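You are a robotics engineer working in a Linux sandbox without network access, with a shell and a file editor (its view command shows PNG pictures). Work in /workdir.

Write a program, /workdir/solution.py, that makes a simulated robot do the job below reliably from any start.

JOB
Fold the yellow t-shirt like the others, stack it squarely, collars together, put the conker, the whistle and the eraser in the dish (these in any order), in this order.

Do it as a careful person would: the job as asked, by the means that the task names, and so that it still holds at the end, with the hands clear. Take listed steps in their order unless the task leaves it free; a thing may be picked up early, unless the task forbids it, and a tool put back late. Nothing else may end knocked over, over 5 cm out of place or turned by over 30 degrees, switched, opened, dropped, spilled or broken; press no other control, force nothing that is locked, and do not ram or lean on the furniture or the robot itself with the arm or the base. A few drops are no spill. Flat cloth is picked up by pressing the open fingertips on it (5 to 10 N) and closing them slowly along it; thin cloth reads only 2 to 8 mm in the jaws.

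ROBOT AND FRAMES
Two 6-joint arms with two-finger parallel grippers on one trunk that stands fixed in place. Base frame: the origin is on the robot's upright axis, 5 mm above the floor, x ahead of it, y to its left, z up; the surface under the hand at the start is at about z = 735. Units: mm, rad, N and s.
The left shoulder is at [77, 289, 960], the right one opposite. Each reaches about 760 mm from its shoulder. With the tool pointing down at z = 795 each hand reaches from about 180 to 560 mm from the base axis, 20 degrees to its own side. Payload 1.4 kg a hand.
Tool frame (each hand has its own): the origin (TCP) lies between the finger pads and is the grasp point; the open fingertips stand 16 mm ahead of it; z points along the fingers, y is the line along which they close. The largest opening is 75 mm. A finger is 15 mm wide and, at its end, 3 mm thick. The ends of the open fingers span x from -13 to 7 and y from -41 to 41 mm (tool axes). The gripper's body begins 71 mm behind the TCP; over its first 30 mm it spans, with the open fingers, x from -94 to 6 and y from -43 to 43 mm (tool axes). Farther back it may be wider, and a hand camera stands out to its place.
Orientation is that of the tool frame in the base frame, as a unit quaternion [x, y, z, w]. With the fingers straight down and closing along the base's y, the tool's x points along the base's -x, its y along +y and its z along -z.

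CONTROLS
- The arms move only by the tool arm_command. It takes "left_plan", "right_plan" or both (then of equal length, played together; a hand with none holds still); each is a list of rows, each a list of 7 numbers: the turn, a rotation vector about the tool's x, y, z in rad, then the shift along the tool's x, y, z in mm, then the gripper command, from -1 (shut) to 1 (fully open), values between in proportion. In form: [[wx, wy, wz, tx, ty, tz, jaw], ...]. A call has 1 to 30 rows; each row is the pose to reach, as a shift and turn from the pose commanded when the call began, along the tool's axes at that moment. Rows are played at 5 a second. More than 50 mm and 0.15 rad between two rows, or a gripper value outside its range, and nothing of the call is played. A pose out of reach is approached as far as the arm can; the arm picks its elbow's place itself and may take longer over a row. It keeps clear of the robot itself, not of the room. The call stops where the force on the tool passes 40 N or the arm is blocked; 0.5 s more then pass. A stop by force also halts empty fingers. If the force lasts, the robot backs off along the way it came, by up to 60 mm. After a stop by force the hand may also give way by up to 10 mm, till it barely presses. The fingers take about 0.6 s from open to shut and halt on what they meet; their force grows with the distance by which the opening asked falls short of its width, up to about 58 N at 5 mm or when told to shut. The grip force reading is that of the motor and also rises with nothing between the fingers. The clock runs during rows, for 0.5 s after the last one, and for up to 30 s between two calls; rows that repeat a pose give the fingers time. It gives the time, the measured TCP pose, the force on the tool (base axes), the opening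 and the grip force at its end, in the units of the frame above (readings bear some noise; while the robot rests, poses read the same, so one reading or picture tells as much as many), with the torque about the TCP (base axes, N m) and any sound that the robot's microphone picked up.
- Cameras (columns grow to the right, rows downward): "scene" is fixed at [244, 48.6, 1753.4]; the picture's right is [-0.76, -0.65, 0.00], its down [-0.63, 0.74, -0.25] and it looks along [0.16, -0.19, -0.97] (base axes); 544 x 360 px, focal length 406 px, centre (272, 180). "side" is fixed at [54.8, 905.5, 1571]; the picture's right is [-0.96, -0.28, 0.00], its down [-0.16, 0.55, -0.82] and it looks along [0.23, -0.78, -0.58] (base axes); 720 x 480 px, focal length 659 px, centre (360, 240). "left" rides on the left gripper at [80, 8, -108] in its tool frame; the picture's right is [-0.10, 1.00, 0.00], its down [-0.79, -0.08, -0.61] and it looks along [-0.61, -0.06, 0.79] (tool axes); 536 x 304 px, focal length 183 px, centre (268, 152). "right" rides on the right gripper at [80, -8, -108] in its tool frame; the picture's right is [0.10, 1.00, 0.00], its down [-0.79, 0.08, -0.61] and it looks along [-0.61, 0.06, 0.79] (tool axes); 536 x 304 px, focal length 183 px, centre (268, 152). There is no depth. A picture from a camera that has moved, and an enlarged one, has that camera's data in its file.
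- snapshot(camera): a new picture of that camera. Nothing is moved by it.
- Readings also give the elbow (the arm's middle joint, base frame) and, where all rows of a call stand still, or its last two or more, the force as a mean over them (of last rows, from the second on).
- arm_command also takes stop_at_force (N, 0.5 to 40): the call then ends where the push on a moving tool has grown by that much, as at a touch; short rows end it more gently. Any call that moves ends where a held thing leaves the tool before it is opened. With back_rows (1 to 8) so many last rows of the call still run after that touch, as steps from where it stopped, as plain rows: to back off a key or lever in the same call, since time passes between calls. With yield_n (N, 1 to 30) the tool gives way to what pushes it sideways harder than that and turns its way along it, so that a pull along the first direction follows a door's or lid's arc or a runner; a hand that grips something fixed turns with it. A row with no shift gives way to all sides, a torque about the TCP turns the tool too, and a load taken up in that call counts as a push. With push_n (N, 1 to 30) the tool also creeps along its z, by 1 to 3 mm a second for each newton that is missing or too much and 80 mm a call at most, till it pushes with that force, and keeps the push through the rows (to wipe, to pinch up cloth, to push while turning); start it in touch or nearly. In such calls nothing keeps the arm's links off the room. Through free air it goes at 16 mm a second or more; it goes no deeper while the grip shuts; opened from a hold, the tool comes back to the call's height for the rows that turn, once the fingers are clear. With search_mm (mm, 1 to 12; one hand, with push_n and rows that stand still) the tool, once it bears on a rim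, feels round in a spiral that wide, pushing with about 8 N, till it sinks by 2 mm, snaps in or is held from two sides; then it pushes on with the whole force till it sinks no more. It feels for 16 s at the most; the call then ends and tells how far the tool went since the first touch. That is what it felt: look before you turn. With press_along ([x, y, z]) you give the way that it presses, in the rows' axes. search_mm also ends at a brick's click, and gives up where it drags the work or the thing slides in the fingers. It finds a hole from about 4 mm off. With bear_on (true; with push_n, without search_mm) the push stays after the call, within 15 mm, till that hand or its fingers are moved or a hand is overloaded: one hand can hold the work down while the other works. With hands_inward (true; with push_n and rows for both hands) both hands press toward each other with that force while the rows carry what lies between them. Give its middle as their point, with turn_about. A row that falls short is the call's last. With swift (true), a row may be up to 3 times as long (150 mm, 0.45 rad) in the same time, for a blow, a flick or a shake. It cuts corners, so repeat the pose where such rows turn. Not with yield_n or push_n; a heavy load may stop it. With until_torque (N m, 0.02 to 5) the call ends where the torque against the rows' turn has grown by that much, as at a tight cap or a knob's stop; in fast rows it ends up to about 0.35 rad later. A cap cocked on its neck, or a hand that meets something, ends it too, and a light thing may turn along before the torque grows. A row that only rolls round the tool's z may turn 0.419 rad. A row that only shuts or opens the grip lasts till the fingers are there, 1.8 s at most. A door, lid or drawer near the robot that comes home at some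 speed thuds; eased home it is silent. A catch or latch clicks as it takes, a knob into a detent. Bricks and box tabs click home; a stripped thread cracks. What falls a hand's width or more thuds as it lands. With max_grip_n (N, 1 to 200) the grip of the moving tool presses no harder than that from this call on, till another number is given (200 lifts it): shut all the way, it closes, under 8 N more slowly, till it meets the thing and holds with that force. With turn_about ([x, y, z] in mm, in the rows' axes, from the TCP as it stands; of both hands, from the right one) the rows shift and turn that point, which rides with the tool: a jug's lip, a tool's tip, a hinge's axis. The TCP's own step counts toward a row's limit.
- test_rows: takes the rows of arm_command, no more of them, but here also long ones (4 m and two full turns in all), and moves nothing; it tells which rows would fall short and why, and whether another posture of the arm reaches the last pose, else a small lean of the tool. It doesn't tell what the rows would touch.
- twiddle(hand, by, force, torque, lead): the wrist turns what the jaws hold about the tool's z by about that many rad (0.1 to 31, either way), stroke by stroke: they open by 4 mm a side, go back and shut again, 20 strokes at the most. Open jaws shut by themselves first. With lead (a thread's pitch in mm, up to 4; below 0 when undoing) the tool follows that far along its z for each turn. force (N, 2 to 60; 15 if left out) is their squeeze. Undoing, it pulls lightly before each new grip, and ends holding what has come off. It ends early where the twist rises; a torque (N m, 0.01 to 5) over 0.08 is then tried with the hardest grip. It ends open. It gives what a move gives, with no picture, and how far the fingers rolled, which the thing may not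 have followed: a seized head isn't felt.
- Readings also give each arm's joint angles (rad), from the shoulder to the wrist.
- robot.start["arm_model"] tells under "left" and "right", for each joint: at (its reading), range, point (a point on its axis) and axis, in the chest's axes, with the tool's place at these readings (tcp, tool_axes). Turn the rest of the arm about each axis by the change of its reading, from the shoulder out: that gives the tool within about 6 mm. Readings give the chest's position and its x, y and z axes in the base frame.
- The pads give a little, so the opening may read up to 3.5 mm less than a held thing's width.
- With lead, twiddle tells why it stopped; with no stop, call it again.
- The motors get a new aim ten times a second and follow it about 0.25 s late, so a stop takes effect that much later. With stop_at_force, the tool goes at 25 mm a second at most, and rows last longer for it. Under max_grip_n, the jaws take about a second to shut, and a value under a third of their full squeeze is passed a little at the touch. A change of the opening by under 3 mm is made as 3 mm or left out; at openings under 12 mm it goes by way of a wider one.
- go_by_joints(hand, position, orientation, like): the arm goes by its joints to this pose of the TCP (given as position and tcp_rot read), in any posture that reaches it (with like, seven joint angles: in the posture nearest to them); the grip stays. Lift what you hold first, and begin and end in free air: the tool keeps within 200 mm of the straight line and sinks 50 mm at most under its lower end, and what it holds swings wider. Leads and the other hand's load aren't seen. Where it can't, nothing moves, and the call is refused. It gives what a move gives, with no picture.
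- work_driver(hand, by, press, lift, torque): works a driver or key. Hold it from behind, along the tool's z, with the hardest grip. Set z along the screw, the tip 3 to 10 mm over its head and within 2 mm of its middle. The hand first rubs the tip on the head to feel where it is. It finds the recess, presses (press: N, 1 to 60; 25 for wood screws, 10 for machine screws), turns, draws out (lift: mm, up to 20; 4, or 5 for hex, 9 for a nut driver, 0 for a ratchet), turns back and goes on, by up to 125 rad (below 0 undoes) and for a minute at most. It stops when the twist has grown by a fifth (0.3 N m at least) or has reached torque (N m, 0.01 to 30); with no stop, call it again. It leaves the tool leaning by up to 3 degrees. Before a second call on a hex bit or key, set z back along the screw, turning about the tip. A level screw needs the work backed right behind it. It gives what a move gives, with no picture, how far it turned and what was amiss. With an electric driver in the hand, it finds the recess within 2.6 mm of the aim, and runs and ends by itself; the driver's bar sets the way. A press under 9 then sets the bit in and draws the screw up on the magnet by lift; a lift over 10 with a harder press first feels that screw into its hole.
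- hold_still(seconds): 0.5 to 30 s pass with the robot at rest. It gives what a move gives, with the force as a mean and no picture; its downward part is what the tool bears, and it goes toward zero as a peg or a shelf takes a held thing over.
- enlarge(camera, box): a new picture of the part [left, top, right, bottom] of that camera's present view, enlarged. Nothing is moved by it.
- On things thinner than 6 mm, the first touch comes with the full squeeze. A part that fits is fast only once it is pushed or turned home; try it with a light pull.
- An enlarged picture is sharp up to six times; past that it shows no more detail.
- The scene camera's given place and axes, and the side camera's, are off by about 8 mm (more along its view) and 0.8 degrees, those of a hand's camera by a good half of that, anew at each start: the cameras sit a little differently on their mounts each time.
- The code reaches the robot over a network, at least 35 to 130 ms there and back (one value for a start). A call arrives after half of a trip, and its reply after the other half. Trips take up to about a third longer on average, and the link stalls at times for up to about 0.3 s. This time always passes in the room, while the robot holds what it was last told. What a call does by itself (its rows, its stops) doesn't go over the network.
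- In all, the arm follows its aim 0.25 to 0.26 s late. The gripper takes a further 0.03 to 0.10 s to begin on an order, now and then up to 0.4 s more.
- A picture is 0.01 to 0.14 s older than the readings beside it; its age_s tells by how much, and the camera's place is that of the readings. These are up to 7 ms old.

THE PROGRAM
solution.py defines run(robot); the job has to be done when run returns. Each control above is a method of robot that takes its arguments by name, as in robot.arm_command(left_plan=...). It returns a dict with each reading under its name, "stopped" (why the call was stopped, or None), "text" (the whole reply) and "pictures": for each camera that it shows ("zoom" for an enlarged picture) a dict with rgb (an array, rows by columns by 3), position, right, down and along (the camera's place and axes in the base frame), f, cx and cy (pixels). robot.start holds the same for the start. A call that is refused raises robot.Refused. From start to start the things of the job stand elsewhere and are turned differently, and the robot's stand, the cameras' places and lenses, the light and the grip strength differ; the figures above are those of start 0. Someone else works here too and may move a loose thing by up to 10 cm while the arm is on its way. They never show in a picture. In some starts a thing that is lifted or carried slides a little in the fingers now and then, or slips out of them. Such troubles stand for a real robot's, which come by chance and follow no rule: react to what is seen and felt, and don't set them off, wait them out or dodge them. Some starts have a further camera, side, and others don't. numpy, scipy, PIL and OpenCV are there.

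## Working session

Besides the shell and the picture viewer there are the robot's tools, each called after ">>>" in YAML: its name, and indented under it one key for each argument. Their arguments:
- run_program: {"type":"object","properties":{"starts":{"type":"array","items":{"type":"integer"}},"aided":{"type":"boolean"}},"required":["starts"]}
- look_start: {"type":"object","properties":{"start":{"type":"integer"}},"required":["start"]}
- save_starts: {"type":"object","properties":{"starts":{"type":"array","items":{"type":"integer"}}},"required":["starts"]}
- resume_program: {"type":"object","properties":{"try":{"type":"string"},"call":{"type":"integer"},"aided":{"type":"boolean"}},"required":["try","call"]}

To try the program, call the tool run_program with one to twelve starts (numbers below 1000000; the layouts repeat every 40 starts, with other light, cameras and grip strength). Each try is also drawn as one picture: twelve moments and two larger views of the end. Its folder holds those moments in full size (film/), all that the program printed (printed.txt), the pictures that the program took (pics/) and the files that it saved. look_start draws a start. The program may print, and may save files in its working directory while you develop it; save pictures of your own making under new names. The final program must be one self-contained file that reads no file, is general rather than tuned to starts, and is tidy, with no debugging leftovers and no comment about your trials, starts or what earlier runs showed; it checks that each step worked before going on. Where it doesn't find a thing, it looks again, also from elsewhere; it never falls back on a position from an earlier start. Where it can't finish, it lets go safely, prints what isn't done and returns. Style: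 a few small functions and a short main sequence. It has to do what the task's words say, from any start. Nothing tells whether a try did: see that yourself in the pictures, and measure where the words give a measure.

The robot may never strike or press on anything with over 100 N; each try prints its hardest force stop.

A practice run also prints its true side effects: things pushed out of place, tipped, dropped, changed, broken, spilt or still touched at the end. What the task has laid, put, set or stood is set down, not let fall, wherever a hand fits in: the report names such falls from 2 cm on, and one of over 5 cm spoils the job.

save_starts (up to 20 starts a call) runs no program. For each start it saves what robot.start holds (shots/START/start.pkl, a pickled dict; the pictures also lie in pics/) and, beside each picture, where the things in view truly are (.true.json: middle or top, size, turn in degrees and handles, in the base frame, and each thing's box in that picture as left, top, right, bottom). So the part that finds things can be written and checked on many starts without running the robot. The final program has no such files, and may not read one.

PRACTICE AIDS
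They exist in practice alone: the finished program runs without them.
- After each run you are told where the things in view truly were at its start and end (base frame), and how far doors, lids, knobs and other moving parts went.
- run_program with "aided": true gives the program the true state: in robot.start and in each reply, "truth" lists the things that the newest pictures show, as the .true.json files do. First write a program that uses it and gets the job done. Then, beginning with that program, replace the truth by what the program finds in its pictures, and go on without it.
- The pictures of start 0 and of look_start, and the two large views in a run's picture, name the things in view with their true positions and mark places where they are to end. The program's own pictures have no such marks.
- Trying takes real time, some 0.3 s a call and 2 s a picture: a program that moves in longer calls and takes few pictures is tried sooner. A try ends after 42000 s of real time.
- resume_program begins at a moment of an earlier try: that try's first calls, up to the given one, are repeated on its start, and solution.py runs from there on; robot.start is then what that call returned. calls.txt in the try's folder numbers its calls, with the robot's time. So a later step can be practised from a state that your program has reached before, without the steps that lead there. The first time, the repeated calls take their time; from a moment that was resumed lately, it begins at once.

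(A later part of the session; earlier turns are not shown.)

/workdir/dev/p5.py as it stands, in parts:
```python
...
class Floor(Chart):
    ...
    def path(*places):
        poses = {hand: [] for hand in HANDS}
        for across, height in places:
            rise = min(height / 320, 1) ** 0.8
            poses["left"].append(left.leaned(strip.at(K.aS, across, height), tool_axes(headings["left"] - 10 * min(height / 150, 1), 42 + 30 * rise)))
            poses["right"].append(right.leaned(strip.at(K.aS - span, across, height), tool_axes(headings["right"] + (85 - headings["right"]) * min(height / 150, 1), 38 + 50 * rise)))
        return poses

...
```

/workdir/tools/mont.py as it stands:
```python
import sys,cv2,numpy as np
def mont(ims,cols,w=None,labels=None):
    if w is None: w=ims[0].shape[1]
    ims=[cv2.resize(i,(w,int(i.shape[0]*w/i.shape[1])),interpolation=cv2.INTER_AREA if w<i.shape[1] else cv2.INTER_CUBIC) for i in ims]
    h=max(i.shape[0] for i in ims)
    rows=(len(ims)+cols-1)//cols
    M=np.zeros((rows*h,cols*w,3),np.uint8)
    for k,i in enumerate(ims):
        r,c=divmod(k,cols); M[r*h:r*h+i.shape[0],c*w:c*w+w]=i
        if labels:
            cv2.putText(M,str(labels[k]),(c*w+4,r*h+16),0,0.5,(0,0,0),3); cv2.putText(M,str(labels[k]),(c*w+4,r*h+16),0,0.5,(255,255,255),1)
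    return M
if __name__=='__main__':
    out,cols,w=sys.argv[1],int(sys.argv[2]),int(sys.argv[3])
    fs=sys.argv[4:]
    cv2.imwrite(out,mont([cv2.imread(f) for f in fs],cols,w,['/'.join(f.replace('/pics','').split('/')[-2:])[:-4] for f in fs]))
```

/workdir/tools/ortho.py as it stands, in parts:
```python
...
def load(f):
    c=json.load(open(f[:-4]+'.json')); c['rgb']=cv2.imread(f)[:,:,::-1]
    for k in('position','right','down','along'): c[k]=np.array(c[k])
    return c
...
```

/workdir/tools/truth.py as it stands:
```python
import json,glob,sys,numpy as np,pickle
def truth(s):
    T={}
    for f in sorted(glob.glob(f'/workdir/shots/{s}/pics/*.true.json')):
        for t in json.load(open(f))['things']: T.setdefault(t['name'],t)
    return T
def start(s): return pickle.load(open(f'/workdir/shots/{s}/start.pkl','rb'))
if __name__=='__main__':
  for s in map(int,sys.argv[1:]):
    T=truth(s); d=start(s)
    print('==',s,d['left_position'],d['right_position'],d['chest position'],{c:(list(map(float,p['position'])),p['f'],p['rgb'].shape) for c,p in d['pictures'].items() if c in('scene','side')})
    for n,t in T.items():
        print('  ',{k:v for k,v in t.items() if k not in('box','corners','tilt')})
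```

View /workdir/view/a.png

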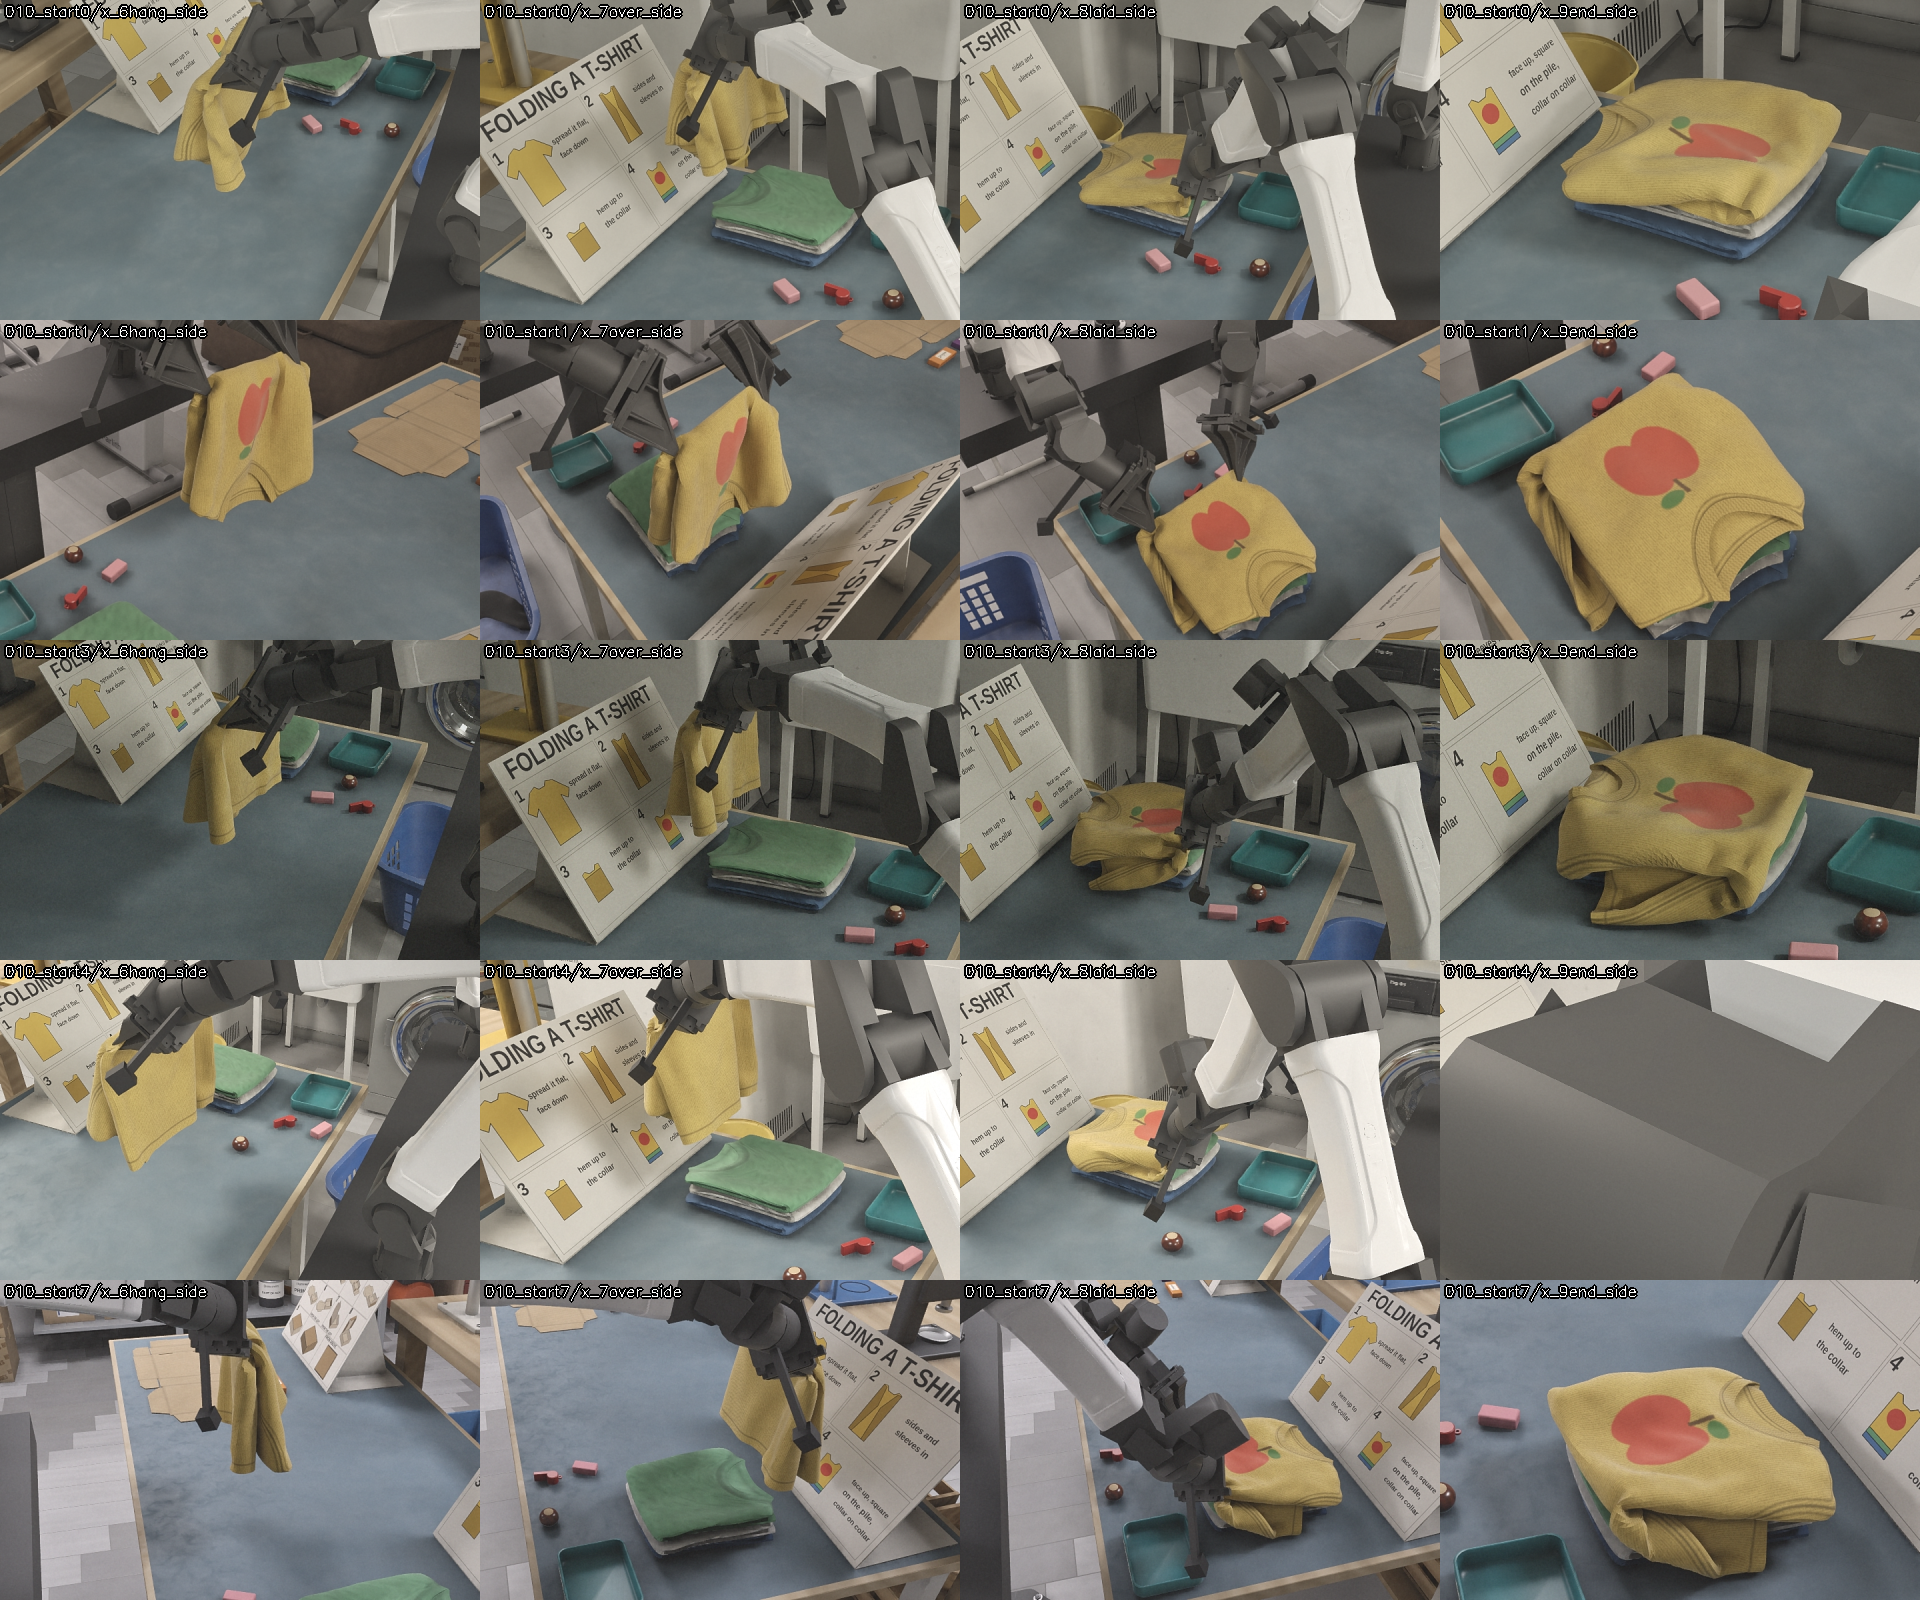

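```bash
cd /workdir && for s in 0 12; do ls -l --time-style=full-iso runs/010_start$s/ | awk '{print substr($7,1,8),$9}' | sort | tr '\n' ';'; echo; done; sed -n '33,85p' runs/010_start0/calls.txt | cut -c1-70 | awk '{printf "%s | ", $0}'; python3 tools/mont.py view/a.png 4 480 runs/010_start0/x_p{1,2,3,4}_*.png runs/010_start14/x_p{1,2,3}_*.png runs/010_start14/x_1top_right.png runs/010_start1/x_p{1,2,4}_*.png runs/010_start1/x_1top_right.png runs/010_start{0,4,7,9}/x_1top_right.png
```

```text
 ;00:00:00 calls.txt;00:00:00 film.png;01:36:16 printed.txt;01:36:16 solution.py;01:37:28 x_floor.png;01:40:28 x_p1_right.png;01:48:01 x_p2_left.png;01:51:27 x_1top_right.png;01:58:45 x_5strip_scene.png;02:05:34 x_p3_right.png;02:10:22 x_p4_left.png;02:13:49 x_6hang_side.png;02:17:10 x_7over_side.png;02:21:00 x_8laid_side.png;02:22:34 x_9end_side.png;02:22:35 x_9end_scene.png;02:25:55 out.txt;02:40:53 pics;02:41:10 film;
 ;00:00:00 calls.txt;00:00:00 film.png;01:36:14 solution.py;01:36:15 printed.txt;01:37:29 x_floor.png;01:43:48 x_p1_right.png;01:47:53 x_p2_right.png;01:54:00 x_p3_right.png;01:57:22 x_p4_right.png;02:03:16 x_p5_left.png;02:06:11 x_1top_right.png;02:10:23 x_5strip_scene.png;02:16:43 x_p6_right.png;02:25:44 x_p7_left.png;02:29:41 x_6hang_side.png;02:32:32 x_7over_side.png;02:36:45 x_8laid_side.png;02:38:11 x_9end_side.png;02:38:12 x_9end_scene.png;02:42:05 pics;02:42:09 out.txt;02:42:31 film;
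33 50.8 s snapshot | 34 51.6 s arm_command | 35 54.8 s arm_command | 36 54.9 s snapshot | 37 55.0 s snapshot | 38 55.1 s enlarge | 39 55.3 s snapshot | 40 59.0 s arm_command | 41 63.2 s arm_command | 42 64.4 s arm_command | 43 69.2 s arm_command | 44 69.3 s snapshot | 45 70.5 s arm_command | 46 72.6 s arm_command | 47 75.8 s arm_command | 48 78.3 s arm_command | 49 78.4 s snapshot | 50 79.7 s arm_command | 51 84.1 s arm_command | 52 84.2 s snapshot | 53 85.7 s arm_command | 54 87.1 s arm_command | 55 89.3 s arm_command | 56 89.4 s snapshot | 57 94.9 s arm_command | 58 102.2 s arm_command | 59 106.8 s arm_command | 60 109.2 s arm_command | 61 112.4 s arm_command | 62 112.5 s snapshot | 63 112.6 s enlarge | 64 112.8 s enlarge | 65 116.1 s arm_command | 66 119.4 s arm_command | 67 120.6 s arm_command | 68 134.2 s arm_command | 69 134.3 s snapshot | 70 135.7 s arm_command | 71 136.9 s arm_command | 72 141.2 s arm_command | 73 141.3 s snapshot | 74 142.7 s arm_command | 75 145.9 s arm_command | 76 146.0 s enlarge | 77 150.4 s arm_command | 78 150.5 s enlarge | 79 155.1 s arm_command | 80 155.2 s enlarge | 81 157.9 s arm_command | 82 160.9 s arm_command | 83 165.6 s arm_command | 84 168.9 s arm_command | 85 169.0 s enlarge | 
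```

View /workdir/view/a.png

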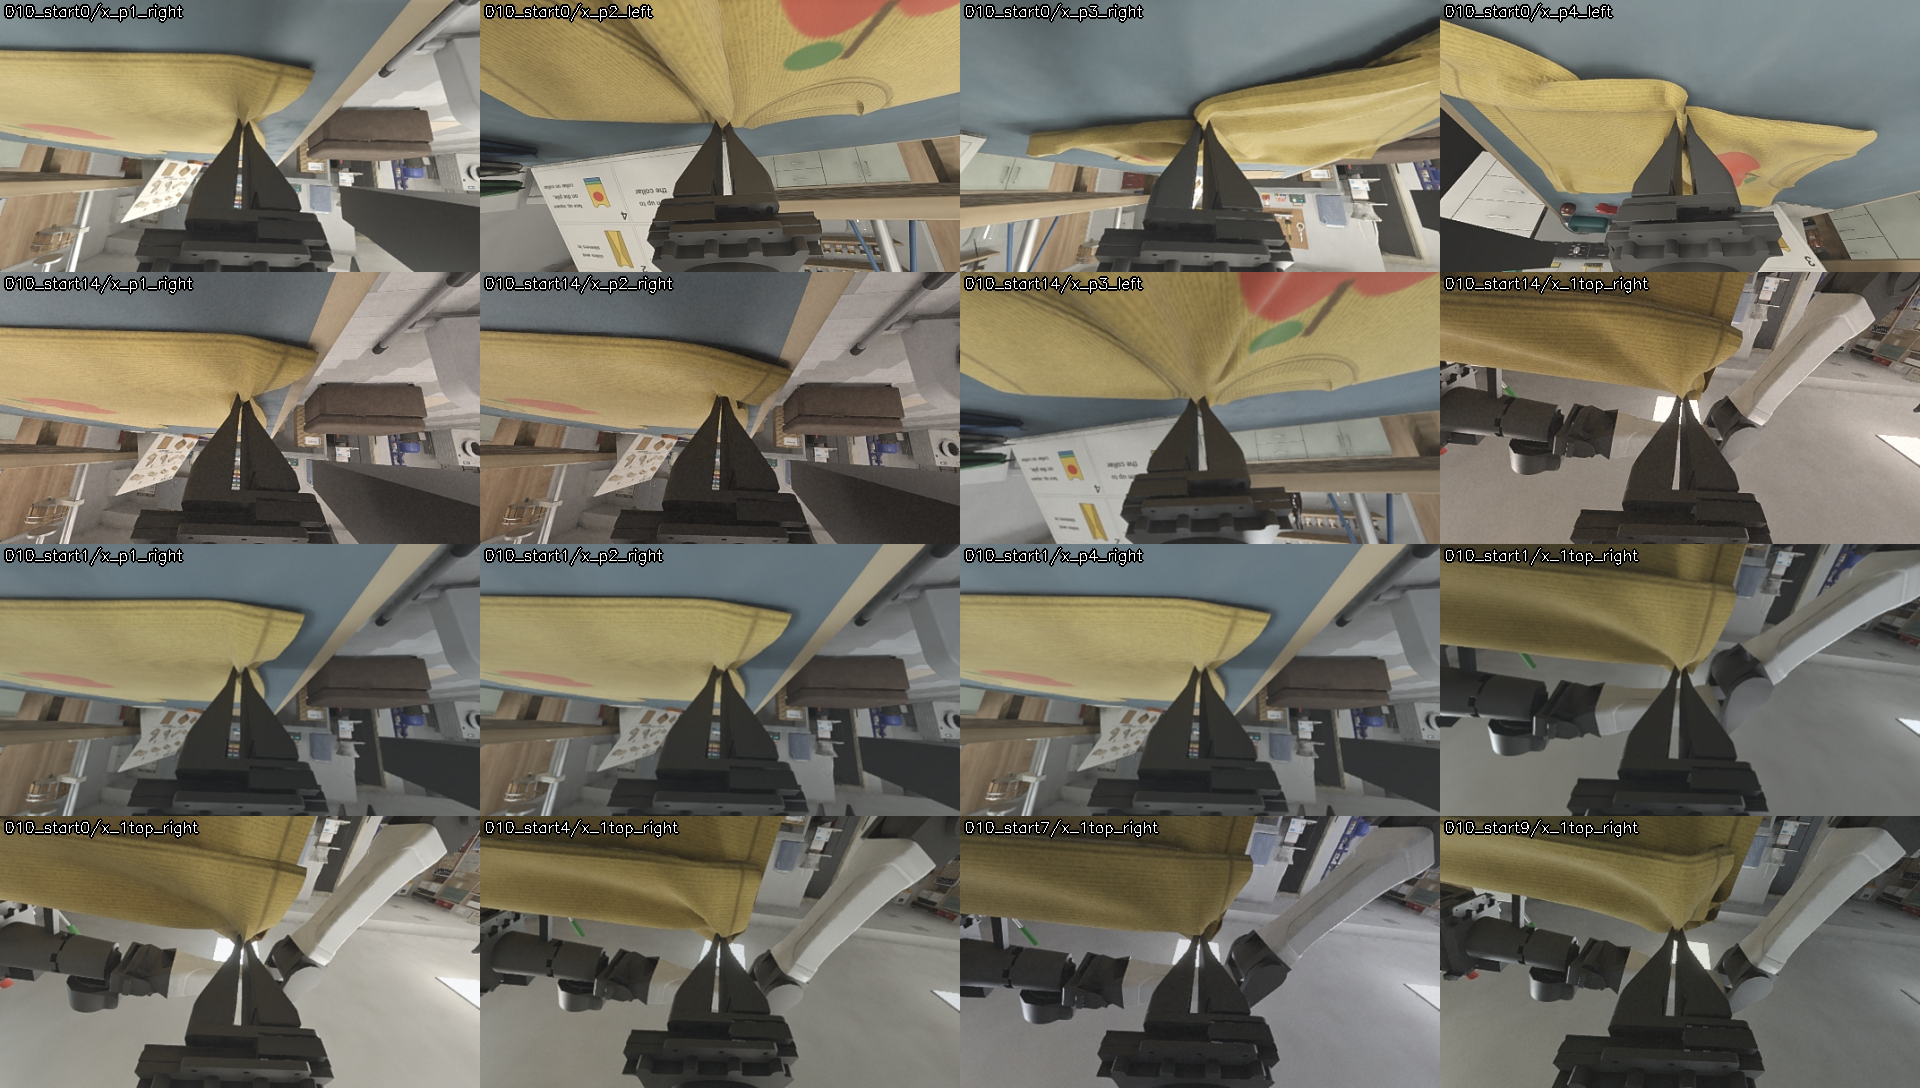

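```bash
cd /workdir && ls runs/010_start12/pics/*.png | sed 's/.*\///' | tail -42 | tr '\n' ' '; f=""; for s in 0 1 3 4 7 8 9 14; do f="$f $(ls runs/010_start$s/pics/*zoom*.png | tail -1)"; done; python3 - $f <<'E'
import sys,cv2,json,numpy as np
sys.path[:0]=['/workdir/tools']
from truth import *
for i,f in enumerate(sys.argv[1:]):
    s=int(f.split('start')[1].split('/')[0]); c=json.load(open(f[:-4]+'.json')); P=np.array(truth(s)['dish']['centre'])
    d=P-c['position']; z=d@c['along']; u,v=c['cx']+c['f']*(d@c['right'])/z,c['cy']+c['f']*(d@c['down'])/z; r=95*c['f']/z
    im=cv2.imread(f); cv2.imwrite(f'/tmp/d{s:02d}.png',cv2.resize(cv2.getRectSubPix(im,(int(2*r),int(2*r)),(u,v)),(300,300),interpolation=cv2.INTER_CUBIC))
E
python3 tools/mont.py view/a.png 8 230 /tmp/d??.png; python3 tools/mont.py view/b.png 2 536 $(ls runs/010_start12/pics/*right.png | tail -1) $(ls runs/010_start12/pics/*zoom*.png | tail -1)
```

```text
140_zoom.png 144_right.png 152_scene.png 153_scene.png 154_zoom.png 158_right.png 166_scene.png 167_scene.png 168_zoom.png 172_right.png 180_scene.png 181_scene.png 182_zoom.png 186_right.png 194_scene.png 195_scene.png 196_zoom.png 200_right.png 208_scene.png 209_scene.png 210_zoom.png 214_right.png 222_scene.png 223_scene.png 224_zoom.png 228_right.png 236_scene.png 237_scene.png 238_zoom.png 242_right.png 250_scene.png 251_scene.png 252_zoom.png 256_right.png 263_scene.png 264_scene.png 265_zoom.png 269_right.png 276_scene.png 277_scene.png 278_zoom.png 282_right.png 
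```

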